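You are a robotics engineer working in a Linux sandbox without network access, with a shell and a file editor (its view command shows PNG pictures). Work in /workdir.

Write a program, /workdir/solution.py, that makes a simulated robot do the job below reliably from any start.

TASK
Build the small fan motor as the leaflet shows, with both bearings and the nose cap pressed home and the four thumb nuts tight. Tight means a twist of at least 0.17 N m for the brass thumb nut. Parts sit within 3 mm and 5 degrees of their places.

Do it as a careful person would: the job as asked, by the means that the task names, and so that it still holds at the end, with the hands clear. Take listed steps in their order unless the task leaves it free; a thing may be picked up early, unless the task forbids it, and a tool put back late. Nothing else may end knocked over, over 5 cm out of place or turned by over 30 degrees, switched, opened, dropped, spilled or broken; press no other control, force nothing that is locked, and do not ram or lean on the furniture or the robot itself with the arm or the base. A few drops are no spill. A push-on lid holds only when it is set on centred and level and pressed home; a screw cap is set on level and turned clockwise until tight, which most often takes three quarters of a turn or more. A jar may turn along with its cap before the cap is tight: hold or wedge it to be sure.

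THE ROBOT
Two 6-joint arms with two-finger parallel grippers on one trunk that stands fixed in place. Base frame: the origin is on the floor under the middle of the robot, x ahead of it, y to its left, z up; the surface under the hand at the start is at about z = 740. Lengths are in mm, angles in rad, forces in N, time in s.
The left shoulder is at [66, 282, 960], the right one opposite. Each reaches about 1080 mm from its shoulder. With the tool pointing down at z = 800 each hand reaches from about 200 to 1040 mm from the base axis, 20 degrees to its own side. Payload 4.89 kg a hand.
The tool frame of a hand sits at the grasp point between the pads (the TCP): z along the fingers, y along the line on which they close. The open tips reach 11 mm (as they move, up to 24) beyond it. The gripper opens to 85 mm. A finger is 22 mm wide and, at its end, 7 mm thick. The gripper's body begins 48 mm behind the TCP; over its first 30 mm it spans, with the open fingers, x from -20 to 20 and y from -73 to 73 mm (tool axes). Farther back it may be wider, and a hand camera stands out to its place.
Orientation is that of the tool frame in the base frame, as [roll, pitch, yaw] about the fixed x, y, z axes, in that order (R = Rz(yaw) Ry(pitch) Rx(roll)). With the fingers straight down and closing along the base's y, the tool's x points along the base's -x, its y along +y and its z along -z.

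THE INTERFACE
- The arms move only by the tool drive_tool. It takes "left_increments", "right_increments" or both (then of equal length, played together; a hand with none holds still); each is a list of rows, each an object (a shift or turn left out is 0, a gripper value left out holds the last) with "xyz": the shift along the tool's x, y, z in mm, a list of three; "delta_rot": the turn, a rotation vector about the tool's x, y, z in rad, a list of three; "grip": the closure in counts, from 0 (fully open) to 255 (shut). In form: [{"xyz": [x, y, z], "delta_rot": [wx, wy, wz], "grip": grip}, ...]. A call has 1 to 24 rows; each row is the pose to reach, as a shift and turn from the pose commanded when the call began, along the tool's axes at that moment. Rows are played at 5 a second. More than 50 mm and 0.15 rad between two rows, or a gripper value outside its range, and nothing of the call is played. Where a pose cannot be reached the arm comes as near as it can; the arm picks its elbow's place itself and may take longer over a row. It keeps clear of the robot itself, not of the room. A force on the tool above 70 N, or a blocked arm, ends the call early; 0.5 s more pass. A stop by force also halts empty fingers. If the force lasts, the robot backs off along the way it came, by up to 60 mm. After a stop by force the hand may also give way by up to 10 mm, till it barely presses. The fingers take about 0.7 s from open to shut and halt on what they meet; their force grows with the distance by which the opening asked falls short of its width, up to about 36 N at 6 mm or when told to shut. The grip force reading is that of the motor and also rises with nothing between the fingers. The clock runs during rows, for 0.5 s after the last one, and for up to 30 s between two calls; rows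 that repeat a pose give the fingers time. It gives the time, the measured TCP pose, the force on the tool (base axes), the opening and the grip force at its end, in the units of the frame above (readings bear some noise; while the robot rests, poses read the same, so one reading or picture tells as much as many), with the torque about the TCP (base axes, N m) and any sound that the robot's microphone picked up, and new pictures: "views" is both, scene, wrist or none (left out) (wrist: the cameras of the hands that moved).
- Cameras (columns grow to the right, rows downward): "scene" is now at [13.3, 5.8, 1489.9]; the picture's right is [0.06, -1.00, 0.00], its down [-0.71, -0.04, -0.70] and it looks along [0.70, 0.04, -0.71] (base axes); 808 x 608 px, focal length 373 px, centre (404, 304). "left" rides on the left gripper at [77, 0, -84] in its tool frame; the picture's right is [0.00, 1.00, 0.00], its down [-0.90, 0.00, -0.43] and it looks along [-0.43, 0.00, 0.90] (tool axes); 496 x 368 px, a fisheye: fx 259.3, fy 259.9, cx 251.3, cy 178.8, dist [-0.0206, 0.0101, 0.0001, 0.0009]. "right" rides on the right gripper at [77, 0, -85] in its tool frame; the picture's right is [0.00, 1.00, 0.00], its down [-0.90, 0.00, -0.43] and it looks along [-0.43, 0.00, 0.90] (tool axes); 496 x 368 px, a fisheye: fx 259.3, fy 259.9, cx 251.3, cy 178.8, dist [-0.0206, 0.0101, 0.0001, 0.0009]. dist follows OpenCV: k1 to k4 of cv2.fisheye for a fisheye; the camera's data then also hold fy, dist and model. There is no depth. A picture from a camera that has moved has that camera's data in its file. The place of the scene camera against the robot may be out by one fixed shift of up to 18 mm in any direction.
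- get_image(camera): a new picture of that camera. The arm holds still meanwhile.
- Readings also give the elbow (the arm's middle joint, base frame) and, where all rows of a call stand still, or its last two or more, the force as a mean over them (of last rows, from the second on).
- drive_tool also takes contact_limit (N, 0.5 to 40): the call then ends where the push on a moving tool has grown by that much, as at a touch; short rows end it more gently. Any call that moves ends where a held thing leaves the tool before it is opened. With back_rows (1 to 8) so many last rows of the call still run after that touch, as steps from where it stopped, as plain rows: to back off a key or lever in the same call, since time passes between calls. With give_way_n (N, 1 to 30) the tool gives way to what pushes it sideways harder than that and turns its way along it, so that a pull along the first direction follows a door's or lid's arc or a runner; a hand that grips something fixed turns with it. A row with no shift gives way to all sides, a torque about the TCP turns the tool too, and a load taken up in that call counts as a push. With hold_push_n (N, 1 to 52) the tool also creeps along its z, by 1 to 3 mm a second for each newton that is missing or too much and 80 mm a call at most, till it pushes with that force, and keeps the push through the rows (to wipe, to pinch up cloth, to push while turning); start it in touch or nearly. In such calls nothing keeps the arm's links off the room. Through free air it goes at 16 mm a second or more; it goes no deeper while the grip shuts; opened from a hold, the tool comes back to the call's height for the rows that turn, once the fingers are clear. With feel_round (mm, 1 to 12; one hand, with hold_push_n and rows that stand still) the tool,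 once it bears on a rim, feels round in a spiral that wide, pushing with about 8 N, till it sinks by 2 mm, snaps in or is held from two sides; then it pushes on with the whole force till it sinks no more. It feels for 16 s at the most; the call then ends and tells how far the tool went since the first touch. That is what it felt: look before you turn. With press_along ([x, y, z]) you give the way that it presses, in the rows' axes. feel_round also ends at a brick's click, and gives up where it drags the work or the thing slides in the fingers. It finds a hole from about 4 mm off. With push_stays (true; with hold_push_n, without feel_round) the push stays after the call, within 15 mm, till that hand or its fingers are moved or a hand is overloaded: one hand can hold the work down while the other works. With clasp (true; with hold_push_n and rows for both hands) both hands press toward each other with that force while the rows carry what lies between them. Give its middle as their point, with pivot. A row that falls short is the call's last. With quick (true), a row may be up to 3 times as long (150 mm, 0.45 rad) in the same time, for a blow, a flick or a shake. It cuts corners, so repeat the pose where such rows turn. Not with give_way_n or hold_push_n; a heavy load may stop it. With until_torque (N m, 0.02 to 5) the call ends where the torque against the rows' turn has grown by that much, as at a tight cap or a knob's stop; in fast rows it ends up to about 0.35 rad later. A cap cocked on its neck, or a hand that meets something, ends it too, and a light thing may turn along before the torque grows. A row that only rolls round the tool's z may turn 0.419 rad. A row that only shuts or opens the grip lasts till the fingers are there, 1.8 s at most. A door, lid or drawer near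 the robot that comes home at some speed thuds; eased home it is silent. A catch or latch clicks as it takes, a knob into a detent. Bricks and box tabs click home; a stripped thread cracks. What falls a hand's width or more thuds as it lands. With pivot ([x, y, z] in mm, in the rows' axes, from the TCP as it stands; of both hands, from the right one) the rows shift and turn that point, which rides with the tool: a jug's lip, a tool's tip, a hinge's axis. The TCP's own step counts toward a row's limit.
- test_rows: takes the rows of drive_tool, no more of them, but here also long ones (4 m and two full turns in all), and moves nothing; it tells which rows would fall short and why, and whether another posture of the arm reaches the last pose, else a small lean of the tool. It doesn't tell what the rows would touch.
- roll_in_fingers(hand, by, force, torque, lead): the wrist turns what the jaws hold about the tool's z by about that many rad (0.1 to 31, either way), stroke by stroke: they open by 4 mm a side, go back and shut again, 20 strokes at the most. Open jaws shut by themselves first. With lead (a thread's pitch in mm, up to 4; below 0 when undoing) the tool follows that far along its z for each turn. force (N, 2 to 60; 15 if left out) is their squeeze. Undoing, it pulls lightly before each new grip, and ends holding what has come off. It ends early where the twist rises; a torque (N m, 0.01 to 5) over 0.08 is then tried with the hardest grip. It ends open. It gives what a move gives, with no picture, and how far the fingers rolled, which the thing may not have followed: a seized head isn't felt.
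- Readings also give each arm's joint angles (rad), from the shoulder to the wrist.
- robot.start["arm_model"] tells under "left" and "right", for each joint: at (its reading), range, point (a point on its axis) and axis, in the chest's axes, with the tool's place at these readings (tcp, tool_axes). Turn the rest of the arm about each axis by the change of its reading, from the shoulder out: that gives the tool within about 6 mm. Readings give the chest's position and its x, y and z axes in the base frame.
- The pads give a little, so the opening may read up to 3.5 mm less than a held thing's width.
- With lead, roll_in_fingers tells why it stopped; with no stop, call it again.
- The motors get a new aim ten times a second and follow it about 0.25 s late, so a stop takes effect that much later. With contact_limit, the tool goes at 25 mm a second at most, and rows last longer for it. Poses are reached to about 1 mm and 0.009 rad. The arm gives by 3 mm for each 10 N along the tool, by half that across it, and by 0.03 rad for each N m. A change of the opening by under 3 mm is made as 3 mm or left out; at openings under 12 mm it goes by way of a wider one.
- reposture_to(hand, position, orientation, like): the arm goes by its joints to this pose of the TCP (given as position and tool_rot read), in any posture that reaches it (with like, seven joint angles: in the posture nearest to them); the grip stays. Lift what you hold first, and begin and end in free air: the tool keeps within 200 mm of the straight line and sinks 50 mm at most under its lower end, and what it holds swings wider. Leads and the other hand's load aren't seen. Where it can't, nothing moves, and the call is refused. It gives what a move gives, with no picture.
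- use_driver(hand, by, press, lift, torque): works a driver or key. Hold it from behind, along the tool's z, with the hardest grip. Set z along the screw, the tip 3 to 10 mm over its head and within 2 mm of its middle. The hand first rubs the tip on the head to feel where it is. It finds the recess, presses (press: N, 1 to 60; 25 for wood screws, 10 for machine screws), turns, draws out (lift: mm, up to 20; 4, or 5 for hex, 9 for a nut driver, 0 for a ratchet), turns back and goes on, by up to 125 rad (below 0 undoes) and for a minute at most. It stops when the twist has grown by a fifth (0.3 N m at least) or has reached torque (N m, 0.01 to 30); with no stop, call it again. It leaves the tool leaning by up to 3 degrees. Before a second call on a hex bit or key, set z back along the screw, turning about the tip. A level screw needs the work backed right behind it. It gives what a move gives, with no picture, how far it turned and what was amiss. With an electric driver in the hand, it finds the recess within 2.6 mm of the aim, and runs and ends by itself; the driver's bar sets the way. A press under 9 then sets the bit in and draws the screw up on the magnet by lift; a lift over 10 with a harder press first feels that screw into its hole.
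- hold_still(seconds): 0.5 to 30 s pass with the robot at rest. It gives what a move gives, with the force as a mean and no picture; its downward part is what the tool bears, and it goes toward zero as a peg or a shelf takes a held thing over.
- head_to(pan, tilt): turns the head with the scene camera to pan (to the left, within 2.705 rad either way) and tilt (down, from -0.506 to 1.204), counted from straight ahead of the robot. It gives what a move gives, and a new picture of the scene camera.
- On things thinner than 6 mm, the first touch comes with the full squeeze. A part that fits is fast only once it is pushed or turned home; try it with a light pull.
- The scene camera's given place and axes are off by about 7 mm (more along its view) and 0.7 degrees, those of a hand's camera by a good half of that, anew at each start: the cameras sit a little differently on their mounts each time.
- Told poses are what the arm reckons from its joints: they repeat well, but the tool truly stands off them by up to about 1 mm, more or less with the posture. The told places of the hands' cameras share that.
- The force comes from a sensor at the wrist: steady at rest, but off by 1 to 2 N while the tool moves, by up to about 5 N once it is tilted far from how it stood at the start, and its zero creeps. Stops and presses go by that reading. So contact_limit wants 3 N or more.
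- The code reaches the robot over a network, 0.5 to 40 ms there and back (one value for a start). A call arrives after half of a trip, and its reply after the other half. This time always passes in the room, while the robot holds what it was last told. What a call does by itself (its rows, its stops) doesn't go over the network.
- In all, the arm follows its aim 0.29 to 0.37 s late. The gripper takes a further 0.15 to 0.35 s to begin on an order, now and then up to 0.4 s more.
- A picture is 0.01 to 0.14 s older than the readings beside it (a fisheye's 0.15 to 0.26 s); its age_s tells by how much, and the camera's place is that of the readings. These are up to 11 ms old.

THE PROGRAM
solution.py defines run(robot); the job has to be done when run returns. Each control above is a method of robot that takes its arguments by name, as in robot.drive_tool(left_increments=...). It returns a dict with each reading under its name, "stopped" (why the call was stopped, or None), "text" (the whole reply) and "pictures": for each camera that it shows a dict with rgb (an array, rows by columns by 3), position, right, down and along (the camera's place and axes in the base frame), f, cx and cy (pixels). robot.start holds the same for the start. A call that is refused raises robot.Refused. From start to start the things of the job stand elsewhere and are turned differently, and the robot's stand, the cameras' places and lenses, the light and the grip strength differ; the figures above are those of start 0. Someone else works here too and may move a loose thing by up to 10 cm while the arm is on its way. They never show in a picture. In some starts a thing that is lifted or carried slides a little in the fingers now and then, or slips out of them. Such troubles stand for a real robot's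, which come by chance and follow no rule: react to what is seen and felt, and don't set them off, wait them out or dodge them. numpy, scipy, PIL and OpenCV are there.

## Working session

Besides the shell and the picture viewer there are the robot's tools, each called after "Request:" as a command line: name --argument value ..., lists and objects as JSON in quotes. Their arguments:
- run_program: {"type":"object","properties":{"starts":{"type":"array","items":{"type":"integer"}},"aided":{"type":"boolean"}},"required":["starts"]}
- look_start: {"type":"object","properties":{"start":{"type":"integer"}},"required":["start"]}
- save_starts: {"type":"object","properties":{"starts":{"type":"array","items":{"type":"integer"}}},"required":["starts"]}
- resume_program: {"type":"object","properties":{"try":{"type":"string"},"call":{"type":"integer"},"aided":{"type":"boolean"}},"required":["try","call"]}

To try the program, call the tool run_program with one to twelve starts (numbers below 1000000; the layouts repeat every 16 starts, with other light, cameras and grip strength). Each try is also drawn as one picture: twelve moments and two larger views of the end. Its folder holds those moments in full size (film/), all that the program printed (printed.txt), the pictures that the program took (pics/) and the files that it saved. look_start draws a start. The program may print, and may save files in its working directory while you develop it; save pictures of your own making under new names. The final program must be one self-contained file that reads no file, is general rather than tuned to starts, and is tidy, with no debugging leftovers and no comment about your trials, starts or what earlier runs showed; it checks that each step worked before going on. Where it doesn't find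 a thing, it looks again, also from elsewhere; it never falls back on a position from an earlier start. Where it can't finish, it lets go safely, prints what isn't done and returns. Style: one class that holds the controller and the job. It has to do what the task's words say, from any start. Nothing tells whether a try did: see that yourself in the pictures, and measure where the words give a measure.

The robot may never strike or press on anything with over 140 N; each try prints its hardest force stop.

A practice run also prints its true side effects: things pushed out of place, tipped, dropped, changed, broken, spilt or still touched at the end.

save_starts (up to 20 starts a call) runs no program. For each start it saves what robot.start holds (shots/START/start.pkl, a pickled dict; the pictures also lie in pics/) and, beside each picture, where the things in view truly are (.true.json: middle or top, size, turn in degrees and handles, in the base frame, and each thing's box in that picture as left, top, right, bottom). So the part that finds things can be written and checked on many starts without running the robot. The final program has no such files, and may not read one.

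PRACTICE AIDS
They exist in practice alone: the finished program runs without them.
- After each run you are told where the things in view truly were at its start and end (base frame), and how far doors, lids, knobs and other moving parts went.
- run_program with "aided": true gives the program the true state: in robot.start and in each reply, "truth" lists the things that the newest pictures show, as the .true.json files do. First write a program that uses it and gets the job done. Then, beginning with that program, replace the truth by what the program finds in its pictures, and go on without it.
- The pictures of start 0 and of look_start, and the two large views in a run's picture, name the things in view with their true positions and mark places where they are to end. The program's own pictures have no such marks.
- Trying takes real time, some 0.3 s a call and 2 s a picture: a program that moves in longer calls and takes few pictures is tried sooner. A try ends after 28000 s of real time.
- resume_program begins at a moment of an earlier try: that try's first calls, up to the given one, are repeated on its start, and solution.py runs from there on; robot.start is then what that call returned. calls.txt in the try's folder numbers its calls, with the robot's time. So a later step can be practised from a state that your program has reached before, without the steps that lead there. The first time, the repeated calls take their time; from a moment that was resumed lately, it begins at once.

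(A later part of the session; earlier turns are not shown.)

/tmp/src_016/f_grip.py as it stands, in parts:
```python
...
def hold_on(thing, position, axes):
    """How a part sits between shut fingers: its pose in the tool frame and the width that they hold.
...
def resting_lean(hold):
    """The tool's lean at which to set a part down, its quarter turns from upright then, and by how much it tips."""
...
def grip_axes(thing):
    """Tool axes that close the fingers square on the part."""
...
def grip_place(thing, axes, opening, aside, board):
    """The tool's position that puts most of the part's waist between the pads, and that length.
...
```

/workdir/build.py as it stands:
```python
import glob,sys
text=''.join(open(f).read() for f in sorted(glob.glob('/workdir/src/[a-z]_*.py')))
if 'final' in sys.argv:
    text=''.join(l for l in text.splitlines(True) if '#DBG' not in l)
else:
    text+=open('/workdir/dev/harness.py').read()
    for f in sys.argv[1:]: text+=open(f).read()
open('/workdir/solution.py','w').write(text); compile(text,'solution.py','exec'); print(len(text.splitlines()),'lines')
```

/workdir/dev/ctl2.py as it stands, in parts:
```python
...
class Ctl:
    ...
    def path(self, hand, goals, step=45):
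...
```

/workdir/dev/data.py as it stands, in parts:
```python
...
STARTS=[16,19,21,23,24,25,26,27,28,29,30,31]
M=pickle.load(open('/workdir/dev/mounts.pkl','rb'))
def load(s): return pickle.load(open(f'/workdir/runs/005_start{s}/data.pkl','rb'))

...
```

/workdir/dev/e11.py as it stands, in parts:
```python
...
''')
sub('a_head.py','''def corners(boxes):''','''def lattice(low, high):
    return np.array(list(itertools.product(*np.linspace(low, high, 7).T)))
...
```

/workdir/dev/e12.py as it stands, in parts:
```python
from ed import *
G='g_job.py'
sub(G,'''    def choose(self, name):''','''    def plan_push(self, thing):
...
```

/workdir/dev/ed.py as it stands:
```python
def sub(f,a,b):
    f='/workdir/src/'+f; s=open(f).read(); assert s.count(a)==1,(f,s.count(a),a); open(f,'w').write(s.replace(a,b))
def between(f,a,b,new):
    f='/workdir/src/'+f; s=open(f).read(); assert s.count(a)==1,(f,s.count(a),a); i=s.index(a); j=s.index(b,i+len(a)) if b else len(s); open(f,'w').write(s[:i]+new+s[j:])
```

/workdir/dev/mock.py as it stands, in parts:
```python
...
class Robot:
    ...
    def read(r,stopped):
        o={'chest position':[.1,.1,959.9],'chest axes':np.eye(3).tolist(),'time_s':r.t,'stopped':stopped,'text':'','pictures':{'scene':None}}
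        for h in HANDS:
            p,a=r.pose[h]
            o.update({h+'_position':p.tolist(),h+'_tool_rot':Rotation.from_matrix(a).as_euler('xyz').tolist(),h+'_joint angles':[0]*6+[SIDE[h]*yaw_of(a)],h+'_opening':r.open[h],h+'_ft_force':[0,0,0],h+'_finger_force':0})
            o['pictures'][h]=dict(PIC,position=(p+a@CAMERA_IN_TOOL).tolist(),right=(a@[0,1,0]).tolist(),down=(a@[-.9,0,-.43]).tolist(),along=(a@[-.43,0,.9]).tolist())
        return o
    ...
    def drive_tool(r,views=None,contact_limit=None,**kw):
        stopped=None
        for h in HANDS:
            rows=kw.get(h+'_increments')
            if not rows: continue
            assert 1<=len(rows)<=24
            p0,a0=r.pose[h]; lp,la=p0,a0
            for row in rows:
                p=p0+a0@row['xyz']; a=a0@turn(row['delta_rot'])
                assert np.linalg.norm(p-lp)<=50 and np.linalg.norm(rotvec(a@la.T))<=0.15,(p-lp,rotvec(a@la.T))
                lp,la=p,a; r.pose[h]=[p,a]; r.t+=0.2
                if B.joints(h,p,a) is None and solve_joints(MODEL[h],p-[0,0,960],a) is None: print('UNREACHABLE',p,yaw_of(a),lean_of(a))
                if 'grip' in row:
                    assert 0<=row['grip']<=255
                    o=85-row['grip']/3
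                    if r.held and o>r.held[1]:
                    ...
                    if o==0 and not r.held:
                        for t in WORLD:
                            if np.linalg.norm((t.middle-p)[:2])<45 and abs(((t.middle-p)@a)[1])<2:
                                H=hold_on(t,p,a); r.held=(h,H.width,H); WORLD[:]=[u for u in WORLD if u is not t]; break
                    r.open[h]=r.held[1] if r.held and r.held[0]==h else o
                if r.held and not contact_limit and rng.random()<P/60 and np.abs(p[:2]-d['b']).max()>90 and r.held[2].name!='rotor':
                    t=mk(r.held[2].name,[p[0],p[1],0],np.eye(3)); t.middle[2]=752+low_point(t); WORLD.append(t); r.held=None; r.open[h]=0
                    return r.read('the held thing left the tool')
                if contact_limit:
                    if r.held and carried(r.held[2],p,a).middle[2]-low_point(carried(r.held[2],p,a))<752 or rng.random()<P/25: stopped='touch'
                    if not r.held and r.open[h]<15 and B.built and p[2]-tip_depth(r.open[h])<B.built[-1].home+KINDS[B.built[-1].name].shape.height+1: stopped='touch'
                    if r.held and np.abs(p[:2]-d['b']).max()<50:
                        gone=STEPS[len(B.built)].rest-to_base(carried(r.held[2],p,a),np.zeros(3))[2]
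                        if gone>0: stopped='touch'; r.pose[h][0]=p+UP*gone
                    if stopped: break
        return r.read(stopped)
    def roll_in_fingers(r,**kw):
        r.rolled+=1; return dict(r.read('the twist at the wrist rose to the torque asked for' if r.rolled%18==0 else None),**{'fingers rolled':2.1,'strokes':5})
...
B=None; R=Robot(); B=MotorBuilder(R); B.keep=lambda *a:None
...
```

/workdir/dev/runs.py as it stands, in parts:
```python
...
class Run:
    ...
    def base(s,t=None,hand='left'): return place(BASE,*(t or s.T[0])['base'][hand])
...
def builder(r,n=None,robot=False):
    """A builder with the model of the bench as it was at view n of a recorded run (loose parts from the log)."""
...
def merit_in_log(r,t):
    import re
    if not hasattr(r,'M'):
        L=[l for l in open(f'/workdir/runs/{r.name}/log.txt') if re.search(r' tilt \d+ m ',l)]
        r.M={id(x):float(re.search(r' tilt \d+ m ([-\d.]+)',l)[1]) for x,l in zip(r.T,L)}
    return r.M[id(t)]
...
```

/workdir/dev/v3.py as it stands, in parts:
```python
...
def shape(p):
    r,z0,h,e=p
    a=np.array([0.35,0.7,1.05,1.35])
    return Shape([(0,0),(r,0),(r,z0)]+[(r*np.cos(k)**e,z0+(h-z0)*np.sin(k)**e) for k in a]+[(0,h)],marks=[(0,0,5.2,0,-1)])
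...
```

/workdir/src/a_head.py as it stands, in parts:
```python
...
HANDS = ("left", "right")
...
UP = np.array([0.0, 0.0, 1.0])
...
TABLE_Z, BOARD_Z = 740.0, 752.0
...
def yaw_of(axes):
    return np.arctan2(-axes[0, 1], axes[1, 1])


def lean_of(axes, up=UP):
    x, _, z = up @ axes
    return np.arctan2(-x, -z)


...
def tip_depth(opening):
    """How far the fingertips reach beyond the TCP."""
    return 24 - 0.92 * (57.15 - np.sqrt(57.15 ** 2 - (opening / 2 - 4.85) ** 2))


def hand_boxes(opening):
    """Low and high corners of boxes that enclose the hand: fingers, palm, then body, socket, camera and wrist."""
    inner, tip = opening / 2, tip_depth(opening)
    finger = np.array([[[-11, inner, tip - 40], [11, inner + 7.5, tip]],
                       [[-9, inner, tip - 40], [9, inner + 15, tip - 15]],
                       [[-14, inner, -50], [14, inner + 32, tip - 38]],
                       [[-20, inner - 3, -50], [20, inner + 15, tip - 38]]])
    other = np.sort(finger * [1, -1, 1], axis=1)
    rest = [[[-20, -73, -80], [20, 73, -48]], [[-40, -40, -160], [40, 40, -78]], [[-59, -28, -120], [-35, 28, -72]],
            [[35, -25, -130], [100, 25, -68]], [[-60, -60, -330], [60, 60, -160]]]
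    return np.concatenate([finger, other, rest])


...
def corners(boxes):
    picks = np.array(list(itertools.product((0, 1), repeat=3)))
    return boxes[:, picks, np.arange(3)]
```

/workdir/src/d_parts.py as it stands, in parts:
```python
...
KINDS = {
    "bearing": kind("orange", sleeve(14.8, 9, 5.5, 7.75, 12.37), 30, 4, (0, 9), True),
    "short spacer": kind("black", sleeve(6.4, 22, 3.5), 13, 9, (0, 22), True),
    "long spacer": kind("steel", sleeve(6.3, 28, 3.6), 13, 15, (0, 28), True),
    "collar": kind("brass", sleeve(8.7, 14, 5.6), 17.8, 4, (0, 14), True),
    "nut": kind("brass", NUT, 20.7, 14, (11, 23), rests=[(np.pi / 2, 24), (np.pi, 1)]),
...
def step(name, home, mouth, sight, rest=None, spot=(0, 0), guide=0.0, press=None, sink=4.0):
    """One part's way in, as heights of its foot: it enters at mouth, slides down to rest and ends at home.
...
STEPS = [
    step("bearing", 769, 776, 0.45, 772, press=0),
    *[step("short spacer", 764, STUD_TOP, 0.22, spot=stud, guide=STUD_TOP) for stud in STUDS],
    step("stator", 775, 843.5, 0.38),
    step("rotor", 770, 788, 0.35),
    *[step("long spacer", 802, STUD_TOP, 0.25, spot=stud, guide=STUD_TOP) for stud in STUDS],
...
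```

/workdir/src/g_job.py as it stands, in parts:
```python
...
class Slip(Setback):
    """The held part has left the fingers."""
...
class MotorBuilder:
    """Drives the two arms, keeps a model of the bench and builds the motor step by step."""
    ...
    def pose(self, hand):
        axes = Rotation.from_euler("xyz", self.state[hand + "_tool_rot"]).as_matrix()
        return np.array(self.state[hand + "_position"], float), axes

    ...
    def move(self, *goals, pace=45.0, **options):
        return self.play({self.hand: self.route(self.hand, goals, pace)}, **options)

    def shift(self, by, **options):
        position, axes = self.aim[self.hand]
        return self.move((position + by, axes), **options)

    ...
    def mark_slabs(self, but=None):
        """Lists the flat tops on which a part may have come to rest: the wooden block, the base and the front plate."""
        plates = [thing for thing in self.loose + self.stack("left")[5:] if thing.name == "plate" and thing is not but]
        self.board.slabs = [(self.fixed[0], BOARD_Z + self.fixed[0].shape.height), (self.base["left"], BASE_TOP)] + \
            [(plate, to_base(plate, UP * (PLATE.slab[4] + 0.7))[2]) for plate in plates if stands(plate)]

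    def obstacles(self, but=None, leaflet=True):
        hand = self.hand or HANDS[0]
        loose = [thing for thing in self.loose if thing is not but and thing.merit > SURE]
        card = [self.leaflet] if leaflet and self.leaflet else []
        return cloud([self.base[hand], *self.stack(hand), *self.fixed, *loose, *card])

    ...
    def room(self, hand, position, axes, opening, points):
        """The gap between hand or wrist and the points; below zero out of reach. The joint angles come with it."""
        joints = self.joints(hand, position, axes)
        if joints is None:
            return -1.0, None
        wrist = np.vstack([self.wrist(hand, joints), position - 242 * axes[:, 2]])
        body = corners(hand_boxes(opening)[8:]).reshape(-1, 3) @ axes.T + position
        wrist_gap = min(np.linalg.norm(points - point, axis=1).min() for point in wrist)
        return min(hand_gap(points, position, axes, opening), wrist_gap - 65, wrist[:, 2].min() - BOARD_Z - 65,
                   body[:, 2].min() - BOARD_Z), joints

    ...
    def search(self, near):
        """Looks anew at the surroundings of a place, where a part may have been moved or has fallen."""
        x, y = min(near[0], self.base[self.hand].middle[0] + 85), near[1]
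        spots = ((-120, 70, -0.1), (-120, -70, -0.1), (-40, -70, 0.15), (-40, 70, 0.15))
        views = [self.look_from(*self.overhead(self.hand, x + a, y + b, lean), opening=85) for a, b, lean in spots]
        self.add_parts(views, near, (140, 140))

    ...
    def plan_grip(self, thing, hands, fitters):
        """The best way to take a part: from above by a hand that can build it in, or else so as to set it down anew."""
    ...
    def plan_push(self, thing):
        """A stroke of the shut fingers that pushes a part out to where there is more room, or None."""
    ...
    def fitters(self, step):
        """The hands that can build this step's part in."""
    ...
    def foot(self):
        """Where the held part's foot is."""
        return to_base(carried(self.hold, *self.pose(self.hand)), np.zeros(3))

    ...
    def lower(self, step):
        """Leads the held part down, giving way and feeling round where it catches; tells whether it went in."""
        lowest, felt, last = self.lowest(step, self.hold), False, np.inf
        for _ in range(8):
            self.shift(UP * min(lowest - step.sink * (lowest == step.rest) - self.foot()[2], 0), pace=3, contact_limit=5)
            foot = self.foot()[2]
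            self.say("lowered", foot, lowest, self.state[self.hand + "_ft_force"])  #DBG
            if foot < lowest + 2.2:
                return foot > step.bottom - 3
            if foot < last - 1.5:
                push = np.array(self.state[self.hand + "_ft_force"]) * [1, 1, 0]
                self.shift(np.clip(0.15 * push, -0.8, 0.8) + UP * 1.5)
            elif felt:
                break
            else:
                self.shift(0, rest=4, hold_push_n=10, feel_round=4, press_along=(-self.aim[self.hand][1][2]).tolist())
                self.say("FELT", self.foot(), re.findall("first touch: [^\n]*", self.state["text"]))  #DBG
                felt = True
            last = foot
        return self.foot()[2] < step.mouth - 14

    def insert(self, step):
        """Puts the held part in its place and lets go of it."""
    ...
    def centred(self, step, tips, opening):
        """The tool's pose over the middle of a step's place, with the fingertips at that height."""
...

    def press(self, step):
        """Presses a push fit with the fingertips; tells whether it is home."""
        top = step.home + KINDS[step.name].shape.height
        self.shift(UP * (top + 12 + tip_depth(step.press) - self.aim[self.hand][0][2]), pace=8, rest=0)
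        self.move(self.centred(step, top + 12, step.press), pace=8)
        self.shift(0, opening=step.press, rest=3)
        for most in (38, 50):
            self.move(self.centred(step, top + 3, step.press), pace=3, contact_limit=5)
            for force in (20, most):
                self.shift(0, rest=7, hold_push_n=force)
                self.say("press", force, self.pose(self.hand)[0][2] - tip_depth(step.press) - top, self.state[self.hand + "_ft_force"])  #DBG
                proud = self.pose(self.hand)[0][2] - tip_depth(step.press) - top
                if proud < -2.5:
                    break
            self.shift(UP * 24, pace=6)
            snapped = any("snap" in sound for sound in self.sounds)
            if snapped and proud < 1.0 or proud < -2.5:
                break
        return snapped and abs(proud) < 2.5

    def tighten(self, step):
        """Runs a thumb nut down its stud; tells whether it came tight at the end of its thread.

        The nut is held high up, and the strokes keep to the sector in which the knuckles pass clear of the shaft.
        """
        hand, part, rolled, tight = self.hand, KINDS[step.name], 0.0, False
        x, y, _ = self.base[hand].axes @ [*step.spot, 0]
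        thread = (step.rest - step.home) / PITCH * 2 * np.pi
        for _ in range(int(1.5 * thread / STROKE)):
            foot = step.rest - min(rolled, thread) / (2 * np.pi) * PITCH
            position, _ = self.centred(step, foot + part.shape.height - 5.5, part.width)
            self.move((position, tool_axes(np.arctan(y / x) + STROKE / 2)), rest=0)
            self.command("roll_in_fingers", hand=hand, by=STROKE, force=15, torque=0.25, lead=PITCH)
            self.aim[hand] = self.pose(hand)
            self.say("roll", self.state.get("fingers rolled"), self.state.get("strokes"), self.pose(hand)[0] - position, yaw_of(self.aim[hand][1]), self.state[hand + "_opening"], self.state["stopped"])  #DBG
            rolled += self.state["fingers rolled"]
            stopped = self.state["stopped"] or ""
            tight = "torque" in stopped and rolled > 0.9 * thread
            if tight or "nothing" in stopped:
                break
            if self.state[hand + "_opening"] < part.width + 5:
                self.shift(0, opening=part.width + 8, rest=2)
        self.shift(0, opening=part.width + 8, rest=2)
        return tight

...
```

```bash
cd /workdir; cat > /tmp/e.py <<'E'
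import sys; sys.path.insert(0,'/workdir/dev')
from ed import *
G='g_job.py'
sub(G,'''            self.shift(UP * min(lowest - step.sink * (lowest == step.rest) - self.foot()[2], 0), pace=3, contact_limit=5)
''','''            way = self.foot()[2] - lowest + step.sink * (lowest == step.rest)
            if way > 0.5:
                self.shift(-UP * way, pace=3, contact_limit=5)
''')
between(G,'''        for most in (38, 50):''','''    def tighten(''','''        for most in (38, 50):
            self.move(self.centred(step, top + 3, step.press), pace=3, contact_limit=5)
            for force in (20, most):
                self.shift(0, rest=7, hold_push_n=force)
                self.say("press", force, self.pose(self.hand)[0][2] - tip_depth(step.press) - top, self.state[self.hand + "_ft_force"])  #DBG
            proud = self.pose(self.hand)[0][2] - tip_depth(step.press) - top
            snapped = any("snap" in sound for sound in self.sounds)
            self.shift(UP * 24, pace=6)
            if proud < (1.0 if snapped else -2.5):
                break
        return snapped and abs(proud) < 2.5

''')
sub(G,'''        """Presses a push fit with the fingertips; tells whether it is home."""''','''        """Presses a push fit with the fingertips; tells whether it has snapped in and stands at its height."""''')
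E
python3 /tmp/e.py; cat dev/data.py; echo ----; cat dev/u7.py; echo ----; cat dev/u3.py | head -40; nproc
```

```text
import pickle,glob,time,json,sys
for _f in sorted(glob.glob('/workdir/src/[a-g]_*.py')): exec(compile(open(_f).read(),_f,'exec'))
np.set_printoptions(suppress=True,linewidth=200,precision=2)
STARTS=[16,19,21,23,24,25,26,27,28,29,30,31]
M=pickle.load(open('/workdir/dev/mounts.pkl','rb'))
def load(s): return pickle.load(open(f'/workdir/runs/005_start{s}/data.pkl','rb'))

def views_of(s,d,tag,hands=HANDS):
    out=[]
    for l in d['log']:
        if l['tag']==tag:
            for h,p in l['pics'].items():
                if h in hands:
                    v=make_view(p,M[str(s),h][3:]); r=l['r']; v.thing=l.get('thing')
                    mask_hand(v,np.array(r[h+'_position']),Rotation.from_euler('xyz',r[h+'_tool_rot']).as_matrix(),r[h+'_opening']); out.append(v)
    return out
def png(view,scale=1):
    return cv2.resize(view.rgb[...,::-1].clip(0,255).astype(np.uint8),None,fx=scale,fy=scale,interpolation=cv2.INTER_CUBIC)
----
from runs import *
rng=np.random.default_rng(0); res={}
for run in sys.argv[1:]:
    r=Run(run)
    for t in r.T:
        if t['tag']=='carried' and not (run=='013_start32' and (t['n']>210 or 167<t['n']<180)) and not (run=='013_start37' and t['n']==69):
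            v=r.view(t['n']); p,ax=v.pose; hold=SimpleNamespace(**t['hold']); true=carried(hold,p,ax)
            for k in range(2):
                h=SimpleNamespace(**t['hold'])
                if k:
                    h.middle=h.middle-[rng.normal()*0.7,0,rng.uniform(2,8)]; h.axes=turn([0,rng.normal()*0.05,0])@h.axes
                th=seen_hold(h,p,ax,v)
                foot=(to_base(th,np.zeros(3))-to_base(true,np.zeros(3)))@ax
                d=(th.middle-carried(h,p,ax).middle)@ax; tip=rotvec(th.axes@carried(h,p,ax).axes.T)@ax[:,1]
                alarm=np.hypot(d[0],d[2])>2.5 or abs(tip)>0.08
                if alarm and not k: print(run,t['n'],t['name'],d,round(tip,2))
                res.setdefault((t['name'],k>0),[]).append([foot[0],foot[2],rotvec(th.axes@true.axes.T)@ax[:,1],th.merit,alarm,foot[1]])
for k,e in sorted(res.items()):
    e=np.array(e); print(k,len(e),'rms',np.sqrt((e[:,:3]**2).mean(0)),'max',abs(e[:,:3]).max(0),'merit',e[:,3].min().round(2),np.median(e[:,3]).round(2),'alarm',e[:,4].mean().round(2),'y',e[:,5].std().round(2))
----
# survey regression on recorded runs
from runs import *
NEED={n:sum(s.name==n for s in STEPS) for n in KINDS}
def report(tag,T,t0):
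    s=''
    for n in KINDS:
        m=sorted([round(float(t.merit),2) for t in T if t.name==n],reverse=True)
        s+=f" {n[:5]}:{min(m[:NEED[n]]) if len(m)>=NEED[n] else 'MISSING'}"+(f"|{m[NEED[n]]}x{len(m)-NEED[n]}" if len(m)>NEED[n] else '')
    print(tag,round(time.time()-t0),s,flush=True)
def job(s):
    t0=time.time(); r=Run(s); V=r.views(15,38)
    B=MotorBuilder.__new__(MotorBuilder); B.base={h:r.base() for h in HANDS}; B.built=[]; B.loose=[]; B.board=r.board; B.fixed=r.fixed; B.tell=lambda *a:None
    B.leaflet=find_leaflet(V,r.board)
    B.add_parts(V,r.board.middle+[25,0,0],(230,530)); report(s,B.loose,t0)
    pickle.dump([(t.name,t.middle,t.axes,t.merit) for t in B.loose],open(f'/tmp/det_{s}.pkl','wb'))
    for t in B.loose:
        if covers(r.base(),t.middle,30) or t.name=='cap' and not stands(t): print('   ',t.name,t.middle,t.axes[:,2],round(t.merit,2))
if __name__=='__main__':
    for s in sys.argv[1:]: job(s)
2
```

```bash
cd /workdir/dev; cat > u8.py <<'E'
# grip plans with and without the socket box, on recorded runs
import runs,data
from runs import *
NEW=data.hand_boxes
def OLD(o): return np.delete(NEW(o),10,0)
def d(g): return None if g is None else (g.hand[0],bool(g.direct),round(float(yaw_of(g.axes)),2),round(float(lean_of(g.axes)),2),round(float(g.info[0]),1),round(float(g.cost)))
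for run in sys.argv[1:]:
    r=Run(run); B0=builder(r); lf=B0.leaflet; runs.find_leaflet=lambda *a:lf; views=r.views; r.views=lambda *a:None
    n=ch=0; last=None
    for i,t in enumerate(r.T):
        if t['tag']!='at part': continue
        prev=[x for x in r.T[:i] if x['tag']=='examine'][-1]
        T=r.T; merit_in_log(r,prev); r.T=T[:i]; B=builder(r,prev['n']); r.T=T; B.balks=[]
        th=min(B.loose,key=lambda o:np.linalg.norm(o.middle-t['middle'])); step=STEPS[len(B.built)]
        res=[]
        for f in (OLD,NEW):
            data.hand_boxes=f; fit_=B.fitters(step); res.append((d(B.plan_grip(th,HANDS,fit_)),fit_))
        n+=1
        if res[0][1]!=res[1][1] or res[1][0] is None or res[0][0][:4]!=res[1][0][:4]: ch+=1; print('  ',run,th.name,th.middle.round(),*res,flush=True)
    runs.find_leaflet=data.find_leaflet
    print(run,n,'plans',ch,'changed',flush=True)
E
(timeout 560 python3 u8.py 015_start48 015_start51 015_start52 015_start53 015_start55 015_start56 014_start33 014_start34 > /tmp/u8a.txt 2>&1 &) ; timeout 560 python3 u8.py 015_start57 015_start58 015_start59 015_start60 015_start61 015_start63 014_start38 014_start46 > /tmp/u8b.txt 2>&1; sleep 10; cat /tmp/u8a.txt /tmp/u8b.txt; ls ../runs | grep 01[234]_ | tr '\n' ' '
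```

```text
   015_start48 long spacer [840. -47. 758.] (('r', False, 1.57, -0.0, 7.7, 221), ['left', 'right']) (('r', False, 1.57, 0.26, 4.1, 231), ['left', 'right'])
   015_start48 nut [ 607. -330.  752.] (('r', False, -0.0, -1.05, 9.0, 206), ['left', 'right']) (('r', False, -0.0, 0.52, 20.0, 209), ['left', 'right'])
015_start48 34 plans 2 changed
   015_start51 collar [780. 436. 749.] (('l', False, 1.63, -1.05, 15.5, 110), ['left', 'right']) (('l', False, -1.52, 0.52, 20.0, 110), ['left', 'right'])
   015_start51 cap [ 828. -245.  752.] (('r', False, -0.04, -0.0, 16.1, 299), ['left', 'right']) (('r', False, -0.04, 0.26, 15.6, 299), ['left', 'right'])
015_start51 26 plans 2 changed
   015_start52 short spacer [747. -36. 763.] (('r', True, -1.05, -0.0, 10.0, 1), ['right']) (('r', True, 1.31, -0.0, 8.0, 5), ['right'])
   015_start52 stator [792.  33. 771.] (None, ['right']) (None, ['right'])
015_start52 29 plans 2 changed
   015_start53 short spacer [ 614. -103.  763.] (('r', True, -0.0, -0.0, 20.0, -2), ['left', 'right']) (('r', True, -0.52, -0.0, 12.4, -1), ['left', 'right'])
   015_start53 short spacer [646. 285. 746.] (('l', False, 1.44, -1.05, 14.6, 106), ['right']) (('l', False, -1.7, 0.52, 20.0, 106), ['right'])
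015_start53 26 plans 2 changed
   015_start55 nut [ 889. -222.  755.] (('r', False, -0.29, -0.0, 7.8, 303), ['left', 'right']) (('r', False, -0.29, 0.26, 2.4, 325), ['left', 'right'])
   015_start55 nut [ 626. -219.  764.] (('r', False, -0.52, -1.05, 10.6, 209), ['left', 'right']) (('r', False, -0.0, 0.52, 20.0, 211), ['left', 'right'])
015_start55 25 plans 2 changed
   015_start56 short spacer [794. 381. 746.] (('l', False, 1.5, -1.05, 14.6, 104), ['left', 'right']) (('l', False, -1.65, 0.52, 20.0, 104), ['left', 'right'])
   015_start56 long spacer [ 709. -424.  752.] (('r', False, 1.56, -0.79, 10.9, 100), ['left', 'right']) (('r', False, -1.58, 0.26, 20.0, 100), ['left', 'right'])
   015_start56 plate [577.  13. 761.] (('l', True, -0.06, 0.0, 9.2, 9), ['left', 'right']) (('l', False, -0.06, 0.26, 5.0, 145), ['left', 'right'])
015_start57 25 plans 0 changed
   015_start58 nut [ 777. -391.  764.] (('r', False, -1.05, -1.05, 20.0, 206), ['right']) (('r', False, -0.0, 0.52, 8.9, 208), ['right'])
015_start58 27 plans 1 changed
   015_start59 nut [ 818. -134.  749.] (('r', False, 0.93, 0.26, 1.6, 239), ['left', 'right']) (None, ['left', 'right'])
   015_start59 nut [ 623. -413.  750.] (('r', False, 0.55, -1.05, 15.0, 102), ['left', 'right']) (('r', False, 0.55, -0.79, 20.0, 111), ['left', 'right'])
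015_start59 24 plans 2 changed
   015_start60 nut [715. -56. 762.] (('r', False, -1.2, -1.05, 16.7, 110), ['left', 'right']) (('r', False, 1.94, 0.52, 17.6, 111), ['left', 'right'])
015_start60 29 plans 1 changed
015_start61 22 plans 0 changed
015_start63 23 plans 0 changed
   014_start38 cap [639. -15. 764.] (('r', False, 1.57, 0.26, 10.0, 105), ['left', 'right']) (('r', False, 1.31, 0.52, 11.5, 108), ['left', 'right'])
014_start38 26 plans 1 changed
012_start14 012_start2 012_start6 013_start32 013_start33 013_start35 013_start37 013_start39 013_start40 013_start41 013_start42 013_start43 013_start44 013_start45 013_start47 014_start32 014_start33 014_start34 014_start35 014_start36 014_start38 014_start39 014_start40 014_start41 014_start43 014_start46 014_start47 
```

```bash
cd /workdir; cat > /tmp/q.py <<'E'
import glob,re,numpy as np
rows=[]
for f in sorted(glob.glob('runs/01[2-5]_*/log.txt')):
    L=open(f).read().split('\n'); lean=None
    for i,l in enumerate(L):
        m=re.search(r'put down \[.*?\] ([-\d.]+) ([-\d.]+) (\d)',l)
        if m: lean=float(m[2])
        if ' down ' in l and 'put down' not in l and lean is not None and lean<-0.6:
            s=re.search(r'\[([^\[\]]*)\] \(',L[i-1]); 
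            if not s: continue
            z=float(s[1].split()[2])-752
            name=re.search(r' down ([a-z ]+) ',l)[1]; dz=float(l.rsplit('[',1)[1].strip(' ]').split()[2])
            rows.append((z+76*np.cos(lean)+55*np.sin(lean),name,lean,z,dz,f[5:16]))
for r in sorted(rows): print('socket %.1f %s lean %.2f tcp %.1f dz %.1f %s'%r)
E
python3 /tmp/q.py | head -50; cat > /tmp/ph2.py <<'E'
import sys; sys.path.insert(0,'/workdir/dev')
import os; os.chdir('/workdir/dev')
from data import *
ims=[]
for name,sh in (('photo0',(0,0)),('photo1',(0,0)),('photo2',(0,0))):
    pic,(p,a)=pickle.load(open(f'/workdir/runs/018_start0/{name}.pkl','rb'))
    R=np.array([pic['right'],pic['down'],pic['along']])
    def pr(P):
        c=(P-pic['position'])@R.T
        return np.c_[pic['f']*c[:,0]/c[:,2]+pic['cx'],pic['f']*c[:,1]/c[:,2]+pic['cy']]+[-3.7,-0.5]
    c=pr((p+a@[0,0,-60])[None])[0]; h=60; k=700/(2*h)
    A=np.array([[k,0,350-k*c[0]],[0,k,350-k*c[1]]])
    im=cv2.warpAffine((255*(pic['rgb'][...,::-1]/255)**0.55).astype(np.uint8),A,(700,700),flags=cv2.INTER_CUBIC)
    def line(P,col): cv2.polylines(im,[(pr(p+P@a.T)@A[:,:2].T+A[:,2]).round().astype(np.int32)],False,col,1)
    for b in list(hand_boxes(40)[[0,4]])+[np.array([[-55,-15,-112],[-35,15,-76.]])]:
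        C=corners(b[None])[0]
        for i in range(8):
            for j in range(i):
                if (C[i]!=C[j]).sum()==1: line(np.linspace(C[i],C[j],2),(0,255,255))
    t=np.linspace(0,2*np.pi,40)
    for z in (-95,-140): line(np.c_[37.5*np.cos(t),37.5*np.sin(t),0*t+z],(0,255,0))
    ims.append(im)
cv2.imwrite('/tmp/ph.png',np.hstack(ims))
E
python3 /tmp/ph2.py
```

```text
socket 11.7 cap lean -1.05 tcp 21.6 dz -1.4 015_start48
socket 12.4 cap lean -1.05 tcp 22.3 dz 0.6 015_start61
socket 12.6 cap lean -1.05 tcp 22.5 dz 0.1 015_start51
socket 12.6 short spacer lean -1.05 tcp 22.5 dz 0.2 015_start58
socket 12.8 nut lean -1.05 tcp 22.7 dz 0.1 015_start55
socket 13.1 cap lean -1.05 tcp 23.0 dz 1.1 015_start51
socket 13.2 cap lean -1.05 tcp 23.1 dz 0.6 015_start53
socket 13.2 cap lean -1.05 tcp 23.1 dz 0.8 015_start60
socket 15.1 nut lean -1.05 tcp 25.0 dz -1.3 015_start59
socket 16.1 nut lean -1.05 tcp 26.0 dz -0.7 015_start52
socket 16.6 nut lean -1.05 tcp 26.5 dz -0.1 015_start58
socket 16.7 long spacer lean -1.05 tcp 26.6 dz -1.2 015_start55
socket 17.5 long spacer lean -1.05 tcp 27.4 dz -0.2 015_start60
socket 18.0 nut lean -1.05 tcp 27.9 dz 0.6 015_start48
socket 18.2 long spacer lean -1.05 tcp 28.1 dz 0.7 015_start48
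socket 18.5 long spacer lean -1.05 tcp 28.4 dz 0.7 015_start53
```

View /tmp/ph.png

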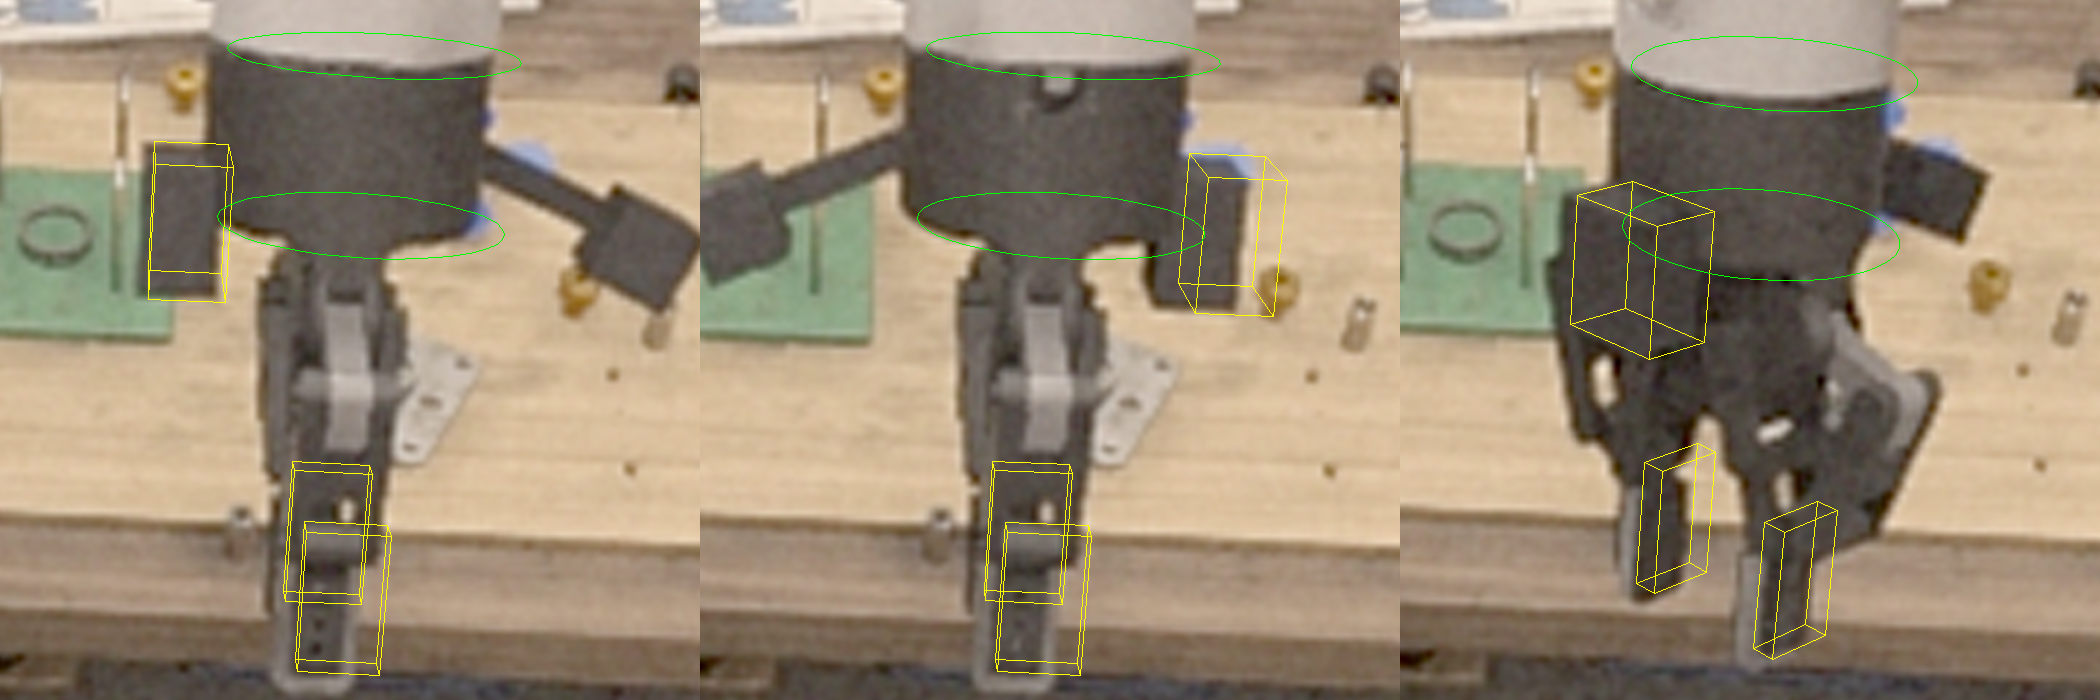

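```bash
cd /workdir/dev; cat > /tmp/e.py <<'E'
import sys; sys.path.insert(0,'/workdir/dev')
from ed import *
sub('a_head.py','[[-59, -28, -120], [-35, 28, -72]]','[[-52, -18, -114], [-35, 18, -75]]')
sub('g_job.py','''        """The gap between hand or wrist and the points; below zero out of reach. The joint angles come with it."""
''','''        """The gap between hand or wrist and the points; below zero out of reach. The joint angles come with it.

        The gap to the board counts double, for its height is well known.
        """
''')
sub('g_job.py','''                   body[:, 2].min() - BOARD_Z), joints''','''                   2 * (body[:, 2].min() - BOARD_Z)), joints''')
E
python3 /tmp/e.py; (timeout 560 python3 u8.py 015_start48 015_start51 015_start52 015_start53 015_start55 015_start56 014_start33 014_start34 > /tmp/u8a.txt 2>&1 &) ; timeout 560 python3 u8.py 015_start57 015_start58 015_start59 015_start60 015_start61 015_start63 014_start38 014_start46 > /tmp/u8b.txt 2>&1; sleep 10; cat /tmp/u8a.txt /tmp/u8b.txt
```

```text
   015_start48 long spacer [840. -47. 758.] (('r', False, 1.57, -0.0, 7.7, 221), ['left', 'right']) (('r', False, 1.57, 0.26, 4.1, 231), ['left', 'right'])
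   015_start48 nut [ 607. -330.  752.] (('r', False, -0.0, -1.05, 9.0, 206), ['left', 'right']) (('r', False, -0.0, 0.52, 20.0, 209), ['left', 'right'])
015_start48 34 plans 2 changed
   015_start51 collar [780. 436. 749.] (('l', False, 1.63, -1.05, 20.0, 110), ['left', 'right']) (('l', False, -1.52, 0.52, 20.0, 110), ['left', 'right'])
   015_start51 cap [ 828. -245.  752.] (('r', False, -0.04, -0.0, 16.1, 299), ['left', 'right']) (('r', False, -0.04, 0.26, 15.6, 299), ['left', 'right'])
015_start51 26 plans 2 changed
   015_start52 stator [792.  33. 771.] (None, ['right']) (None, ['right'])
015_start52 29 plans 1 changed
   015_start53 short spacer [646. 285. 746.] (('l', False, 1.44, -1.05, 20.0, 106), ['right']) (('l', False, -1.7, 0.52, 20.0, 106), ['right'])
015_start53 26 plans 1 changed
   015_start55 nut [ 889. -222.  755.] (('r', False, -0.29, -0.0, 7.8, 303), ['left', 'right']) (('r', False, -0.29, 0.26, 2.4, 325), ['left', 'right'])
   015_start55 nut [ 626. -219.  764.] (('r', False, -0.52, -1.05, 10.6, 209), ['left', 'right']) (('r', False, -0.79, -1.05, 9.6, 209), ['left', 'right'])
015_start55 25 plans 2 changed
   015_start56 short spacer [794. 381. 746.] (('l', False, 1.5, -1.05, 20.0, 104), ['left', 'right']) (('l', False, -1.65, 0.52, 20.0, 104), ['left', 'right'])
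   015_start56 long spacer [ 709. -424.  752.] (('r', False, 1.56, -0.79, 10.9, 100), ['left', 'right']) (('r', False, -1.58, 0.26, 20.0, 100), ['left', 'right'])
015_start56 32 plans 2 changed
015_start57 25 plans 0 changed
015_start58 27 plans 0 changed
   015_start59 nut [ 818. -134.  749.] (('r', False, 0.93, 0.26, 1.6, 239), ['left', 'right']) (None, ['left', 'right'])
   015_start59 nut [ 623. -413.  750.] (('r', False, 0.55, -1.05, 20.0, 102), ['left', 'right']) (('r', False, 0.55, -0.79, 20.0, 111), ['left', 'right'])
015_start59 24 plans 2 changed
015_start60 29 plans 0 changed
015_start61 22 plans 0 changed
015_start63 23 plans 0 changed
   014_start38 cap [639. -15. 764.] (('r', False, 1.57, 0.26, 10.0, 105), ['left', 'right']) (('r', False, 1.31, 0.52, 11.5, 108), ['left', 'right'])
014_start38 26 plans 1 changed
014_start46 26 plans 0 changed
```

```bash
cd /workdir; grep -n -B6 -A6 "at part nut \[ 88[89]" runs/015_start55/log.txt | cut -c1-200; grep -n "nut \[ *\(8[6-9]\|9\)[0-9.]* *-2" runs/014_start39/log.txt runs/013_start39/log.txt | cut -c1-200 | head; grep -n "at part cap" -B2 runs/015_start61/log.txt | cut -c1-200
```

```text
365-c480 v128 t1779 r5333 confirm nut [680.7 -38.8 848. ] tilt 0 m 0.00  0.57
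366-c480 v128 t1779 r5333 === STEP 16 nut
367-c485 v131 t1809 r5385 examine nut [ 888.8 -222.   755.3] tilt 159 m 0.66 [true [-1.8 -0.  -0.3] t160] [-0.17  0.44  0.84] (0.57 0.56 0.52)
368-c485 v131 t1809 r5390 plan right False [ 883.32 -220.36  768.88] -0.28 -0.00 38.70 (7.87 9.90 0.89 0) 302.65
369-c486 v132 t1818 r5402 examine nut [ 888.9 -221.9  755.3] tilt 159 m 0.68 [true [-1.9 -0.1 -0.3] t160] [ 0.03  0.04 -0.01] (0.57 0.56 0.52 0.57)
370-c486 v132 t1818 r5407 plan right False [ 883.36 -220.3   768.88] -0.29 -0.00 38.70 (7.79 9.90 0.89 0) 303.00
371:c488 v132 t1826 r5418 at part nut [ 888.9 -221.9  755.3] tilt 159 m 0.68 [true [-1.9 -0.1 -0.3] t160] [ 0.44  0.6  -0.08]
372-c489 v132 t1828 r5421 held name=nut middle=[-5.44 -0.   13.51] axes=[[ 0.94  0.   -0.35]| [ 0.    1.    0.  ]| [ 0.35  0.    0.94]] width=20.70 lean=2.79 twist=0.00 20.80 32.10
373-c490 v132 t1830 r5424 put down [ 626.11 -220.24  752.  ] 0 -0.36 2
374-c490 v132 t1830 r5424 fly [812. 814. 816. 892. 893. 864. 834.] 21 ([ 792. -220.] [ 741. -145.] [ 641. -195.] [ 626. -220.] [ 626. -220.])
375-c492 v133 t1839 r5444 carried nut [ 625.6 -219.8  788.6] tilt 180 m 0.00 [true [-1.6 -0.2 -0.6] t179]
376-c492 v133 t1839 r5444 hold nut [0.12 0.   0.37] 0.00 0.49
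377-c493 v133 t1842 r5452 STOP stopped in row 12 (right hand): the force on the tool changed by as much as was asked; the commanded pose now  [ 625.5 -219.6  779. ] (-0.70 -0.20 -0.60) 20.80
runs/014_start39/log.txt:22:c32 v38 t85 r655 found nut [ 887.1 -222.   755. ] tilt 20 m 0.55 [true [-0.1 -0.  -0. ] t160]
runs/013_start39/log.txt:22:c30 v38 t77 r472 found nut [ 887.6 -222.3  755.2] tilt 18 m 0.51 [true [-0.6  0.3 -0.2] t160]
430-c581 v149 t2244 r6579 examine cap [ 865.  -136.1  750.8] tilt 90 m 0.64  [-0.02  0.01  0.  ] (0.47 0.57 0.40 0.49)
431-c581 v149 t2244 r6579 plan right False [ 854.61 -137.47  766.96] 0.14 0.52 40 (20.00 9.89 1.39 0) 106.93
432:c583 v149 t2248 r6584 at part cap [ 865.  -136.1  750.8] tilt 90 m 0.64  [ 0.19  0.37 -0.06]
--
443-c596 v153 t2292 r6663 examine cap [ 574.5 -139.   763.5] tilt 0 m 0.79  [0.19 0.11 0.  ] (0.60 0.62 0.62)
444-c596 v153 t2292 r6663 plan right True [ 574.51 -139.02  780.69] -0.00 -0.00 40 (15.69 9.21 1.90 0) -2.78
445:c598 v153 t2296 r6668 at part cap [ 574.5 -139.   763.5] tilt 0 m 0.79  [-0.11 -0.08 -0.09]
```

```bash
cd /workdir/dev; cat > /tmp/q.py <<'E'
import sys; sys.path.insert(0,'/workdir/dev')
import runs,data
from runs import *
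for run,n,mid in (('015_start55',132,[888.9,-221.9,755.3]),('015_start59',None,[818,-134,749])):
    r=Run(run)
    i,t=[(i,t) for i,t in enumerate(r.T) if t['tag']=='at part' and np.linalg.norm(t['middle']-mid)<3][0]
    prev=[x for x in r.T[:i] if x['tag']=='examine'][-1]; merit_in_log(r,prev); r.T=r.T[:i]; B=builder(r,prev['n']); B.balks=[]
    th=min(B.loose,key=lambda o:np.linalg.norm(o.middle-t['middle'])); pts=B.obstacles(but=th); B.mark_slabs(but=th)
    print(run,th.middle,th.axes[:,2],'base',B.base['left'].middle,'leaflet',B.leaflet.middle,B.leaflet.axes[:,2])
    for axes in grip_axes(th):
        hold=hold_on(th,th.middle,axes); lean,q,tip=resting_lean(hold)
        if tip>=1: continue
        for slack,aside in ((18,0),(9,0),(9,-4.5),(9,4.5)):
            op=hold.width+slack; p,w=grip_place(th,axes,op,aside,B.board); g,j=B.room('right',p,axes,op,pts)
            if g>0 and w>2.5:
                own=(pts-p)@axes; bx=hand_boxes(op); G=np.linalg.norm(np.maximum(0,np.maximum(bx[:,:1]-own,own-bx[:,1:])),axis=2).min(1)
                print('  yaw %.2f lean %.2f roll %.2f q %d tip %.2f slack %d aside %.1f worth %.1f gap %.1f box %d'%(yaw_of(axes),lean_of(axes),axes[2,1],q,tip,slack,aside,w,g,G.argmin()),G[8:].round(1))
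    p=B.plan_push(th); print('push',p and (p.hand,p.start,p.end,yaw_of(p.axes),lean_of(p.axes)))
E
python3 /tmp/q.py | cut -c1-170 | head -70
```

```text
015_start55 [ 888.88 -221.92  755.3 ] [ 0.34 -0.1  -0.94] base [710.71 -69.68 757.  ] leaflet [985.94 -77.3  881.83] [-0.92  0.21  0.33]
  yaw -0.29 lean -0.00 roll 0.00 q 2 tip 0.00 slack 18 aside 0.0 worth 9.9 gap 1.6 box 10 [19.5 12.3  1.6 63.1 19.4]
  yaw -0.29 lean -0.00 roll 0.00 q 2 tip 0.00 slack 9 aside 0.0 worth 9.9 gap 1.6 box 10 [19.5 12.3  1.6 63.1 19.4]
  yaw -0.29 lean -0.00 roll 0.00 q 2 tip 0.00 slack 9 aside -4.5 worth 9.2 gap 1.6 box 10 [19.5 12.3  1.6 63.1 19.4]
  yaw -0.29 lean -0.00 roll 0.00 q 2 tip 0.00 slack 9 aside 4.5 worth 10.6 gap 1.6 box 10 [19.5 12.3  1.6 63.1 19.4]
  yaw -0.29 lean 0.26 roll 0.00 q 2 tip 0.00 slack 18 aside 0.0 worth 10.2 gap 2.4 box 0 [31.3 33.4 23.3 34.6 61.6]
  yaw -0.29 lean 0.26 roll 0.00 q 2 tip 0.00 slack 9 aside 0.0 worth 10.2 gap 2.7 box 0 [31.3 33.4 23.3 34.6 61.6]
  yaw -0.29 lean 0.26 roll 0.00 q 2 tip 0.00 slack 9 aside 4.5 worth 10.7 gap 5.5 box 0 [33.8 35.9 25.6 34.2 64.1]
  yaw -0.47 lean -0.01 roll 0.07 q 2 tip 0.00 slack 18 aside 0.0 worth 9.9 gap 1.6 box 10 [10.2  8.6  1.6 64.5 13.3]
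  yaw -0.47 lean -0.01 roll 0.07 q 2 tip 0.00 slack 9 aside 0.0 worth 9.9 gap 1.6 box 10 [10.2  8.6  1.6 64.5 13.3]
  yaw -0.47 lean -0.01 roll 0.07 q 2 tip 0.00 slack 9 aside -4.5 worth 9.2 gap 1.6 box 10 [10.2  8.6  1.6 64.5 13.3]
  yaw -0.47 lean -0.01 roll 0.07 q 2 tip 0.00 slack 9 aside 4.5 worth 10.6 gap 1.6 box 10 [10.2  8.6  1.6 64.5 13.3]
  yaw -0.47 lean 0.25 roll 0.07 q 2 tip 0.00 slack 18 aside 0.0 worth 10.2 gap 0.8 box 0 [20.9 28.9 22.1 39.7 54.6]
  yaw -0.10 lean -0.01 roll -0.07 q 2 tip 0.00 slack 18 aside 0.0 worth 9.9 gap 1.5 box 10 [18.5 11.4  1.5 64.4 17.6]
  yaw -0.10 lean -0.01 roll -0.07 q 2 tip 0.00 slack 9 aside 0.0 worth 9.9 gap 1.5 box 10 [18.5 11.4  1.5 64.4 17.6]
  yaw -0.10 lean -0.01 roll -0.07 q 2 tip 0.00 slack 9 aside -4.5 worth 9.2 gap 1.5 box 10 [18.5 11.4  1.5 64.4 17.6]
  yaw -0.10 lean -0.01 roll -0.07 q 2 tip 0.00 slack 9 aside 4.5 worth 10.6 gap 1.5 box 10 [18.5 11.4  1.5 64.4 17.6]
  yaw -0.10 lean 0.25 roll -0.07 q 2 tip 0.00 slack 18 aside 0.0 worth 10.2 gap 1.5 box 4 [30.3 32.1 22.9 35.4 59.5]
  yaw -0.10 lean 0.25 roll -0.07 q 2 tip 0.00 slack 9 aside 0.0 worth 10.2 gap 1.0 box 4 [30.3 32.1 22.9 35.4 59.5]
  yaw -0.10 lean 0.25 roll -0.07 q 2 tip 0.00 slack 9 aside -4.5 worth 9.9 gap 0.4 box 4 [26.7 28.8 19.2 37.  56.1]
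  yaw -0.10 lean 0.25 roll -0.07 q 2 tip 0.00 slack 9 aside 4.5 worth 10.0 gap 1.0 box 4 [30.3 32.1 22.9 35.4 59.5]
  yaw -0.66 lean -0.03 roll 0.14 q 2 tip 0.00 slack 18 aside 0.0 worth 9.9 gap 0.7 box 0 [ 2.5  5.9  3.4 65.8 11.1]
  yaw -0.66 lean -0.03 roll 0.14 q 2 tip 0.00 slack 9 aside 0.0 worth 9.9 gap 2.5 box 8 [ 2.5  5.9  3.4 65.8 11.1]
  yaw -0.66 lean -0.03 roll 0.14 q 2 tip 0.00 slack 9 aside -4.5 worth 9.2 gap 2.5 box 8 [ 2.5  5.9  3.4 65.8 11.1]
  yaw -0.66 lean -0.03 roll 0.14 q 2 tip 0.00 slack 9 aside 4.5 worth 10.6 gap 2.5 box 8 [ 2.5  5.9  3.4 65.8 11.1]
  yaw 0.09 lean -0.03 roll -0.14 q 2 tip 0.00 slack 18 aside 0.0 worth 9.9 gap 1.3 box 10 [ 8.8  7.8  1.3 64.6 12.4]
  yaw 0.09 lean -0.03 roll -0.14 q 2 tip 0.00 slack 9 aside 0.0 worth 9.9 gap 1.3 box 10 [ 8.8  7.8  1.3 64.6 12.4]
  yaw 0.09 lean -0.03 roll -0.14 q 2 tip 0.00 slack 9 aside -4.5 worth 9.2 gap 1.3 box 10 [ 8.8  7.8  1.3 64.6 12.4]
  yaw 0.09 lean -0.03 roll -0.14 q 2 tip 0.00 slack 9 aside 4.5 worth 10.6 gap 1.3 box 10 [ 8.8  7.8  1.3 64.6 12.4]
push ('right', array([ 891.27, -193.67,  768.5 ]), array([ 877.03, -246.8 ,  768.5 ]), np.float64(-0.7500000000000001), np.float64(0.30000000000000004))
015_start59 [ 817.83 -134.39  749.25] [-0.78  0.59  0.21] base [609.14  31.   757.  ] leaflet [876.24  93.93 881.83] [-0.94  0.14  0.31]
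  yaw 0.93 lean 0.26 roll 0.00 q 1 tip 0.00 slack 18 aside 0.0 worth 7.2 gap 0.1 box 0 [17.5 11.5  0.4 50.2 26.4]
  yaw 0.93 lean 0.26 roll 0.00 q 1 tip 0.00 slack 9 aside 0.0 worth 7.2 gap 0.4 box 10 [17.5 11.5  0.4 50.2 26.4]
  yaw 0.93 lean 0.26 roll 0.00 q 1 tip 0.00 slack 9 aside 4.5 worth 6.6 gap 0.4 box 10 [17.5 11.5  0.4 50.2 26.4]
push ('right', array([ 790. , -124.1,  768.5]), array([ 837.64, -151.6 ,  768.5 ]), np.float64(0.7500000000000001), np.float64(0.30000000000000004))
```

```bash
cd /workdir; python3 - <<'E'
s=open('dev/mock.py').read()
if 'heard' not in s:
    s=s.replace("        return r.read(stopped)\n    def roll","        return dict(r.read(stopped),**({'heard':'snap'} if kw.get('hold_push_n',0)>30 and rng.random()>P/2 else {}))\n    def roll")
    s=s.replace("            p0,a0=r.pose[h]; lp,la=p0,a0\n","            if kw.get('hold_push_n',0)>15 and B.built: r.pose[h][0][2]=B.built[-1].home+KINDS[B.built[-1].name].shape.height+tip_depth(r.open[h])\n            p0,a0=r.pose[h]; lp,la=p0,a0\n")
    s=s.replace("                if contact_limit:\n","                if r.held and contact_limit and rng.random()<P/8 and np.abs(p[:2]-d['b']).max()<45:\n                    r.held=None; r.open[h]=0; print('slip at the seat'); return r.read('the held thing left the tool')\n                if contact_limit:\n")
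    open('dev/mock.py','w').write(s)
E
python3 build.py; cd dev; (timeout 280 python3 mock.py 19 0.1 1 > /tmp/m1.txt 2>&1 &); timeout 280 python3 mock.py 23 0.05 2 > /tmp/m2.txt 2>&1; sleep 5; tail -5 /tmp/m1.txt /tmp/m2.txt
```

```text
1814 lines
tail: option used in invalid context -- 5
```

```bash
cd /workdir; sleep 20; pgrep -af mock.py; for f in /tmp/m1.txt /tmp/m2.txt; do tail -n 6 $f | cut -c1-250; echo; done; cat > dev/short.py <<'E'

# short trial: first steps only, with a deliberate slip on the stud
del STEPS[3:]
_lower = MotorBuilder.lower
def _slip_lower(self, step):
    if len(self.built) == 1 and 'slipped' not in _n:
        _n['slipped'] = 1
        self.shift(-UP * 20, pace=3, contact_limit=5)
        self.hold = None
        self.shift(0, opening=25, rest=3)
        raise Slip('deliberate slip')
    return _lower(self, step)
MotorBuilder.lower = _slip_lower
E
python3 build.py dev/short.py
```

```text
9342 timeout 280 python3 mock.py 19 0.1 1

slip at the seat
slip at the seat
slip at the seat
Not done: no nut was found; still to be built in: nut, collar, fan, cap
t 919.200000000072

1827 lines
```

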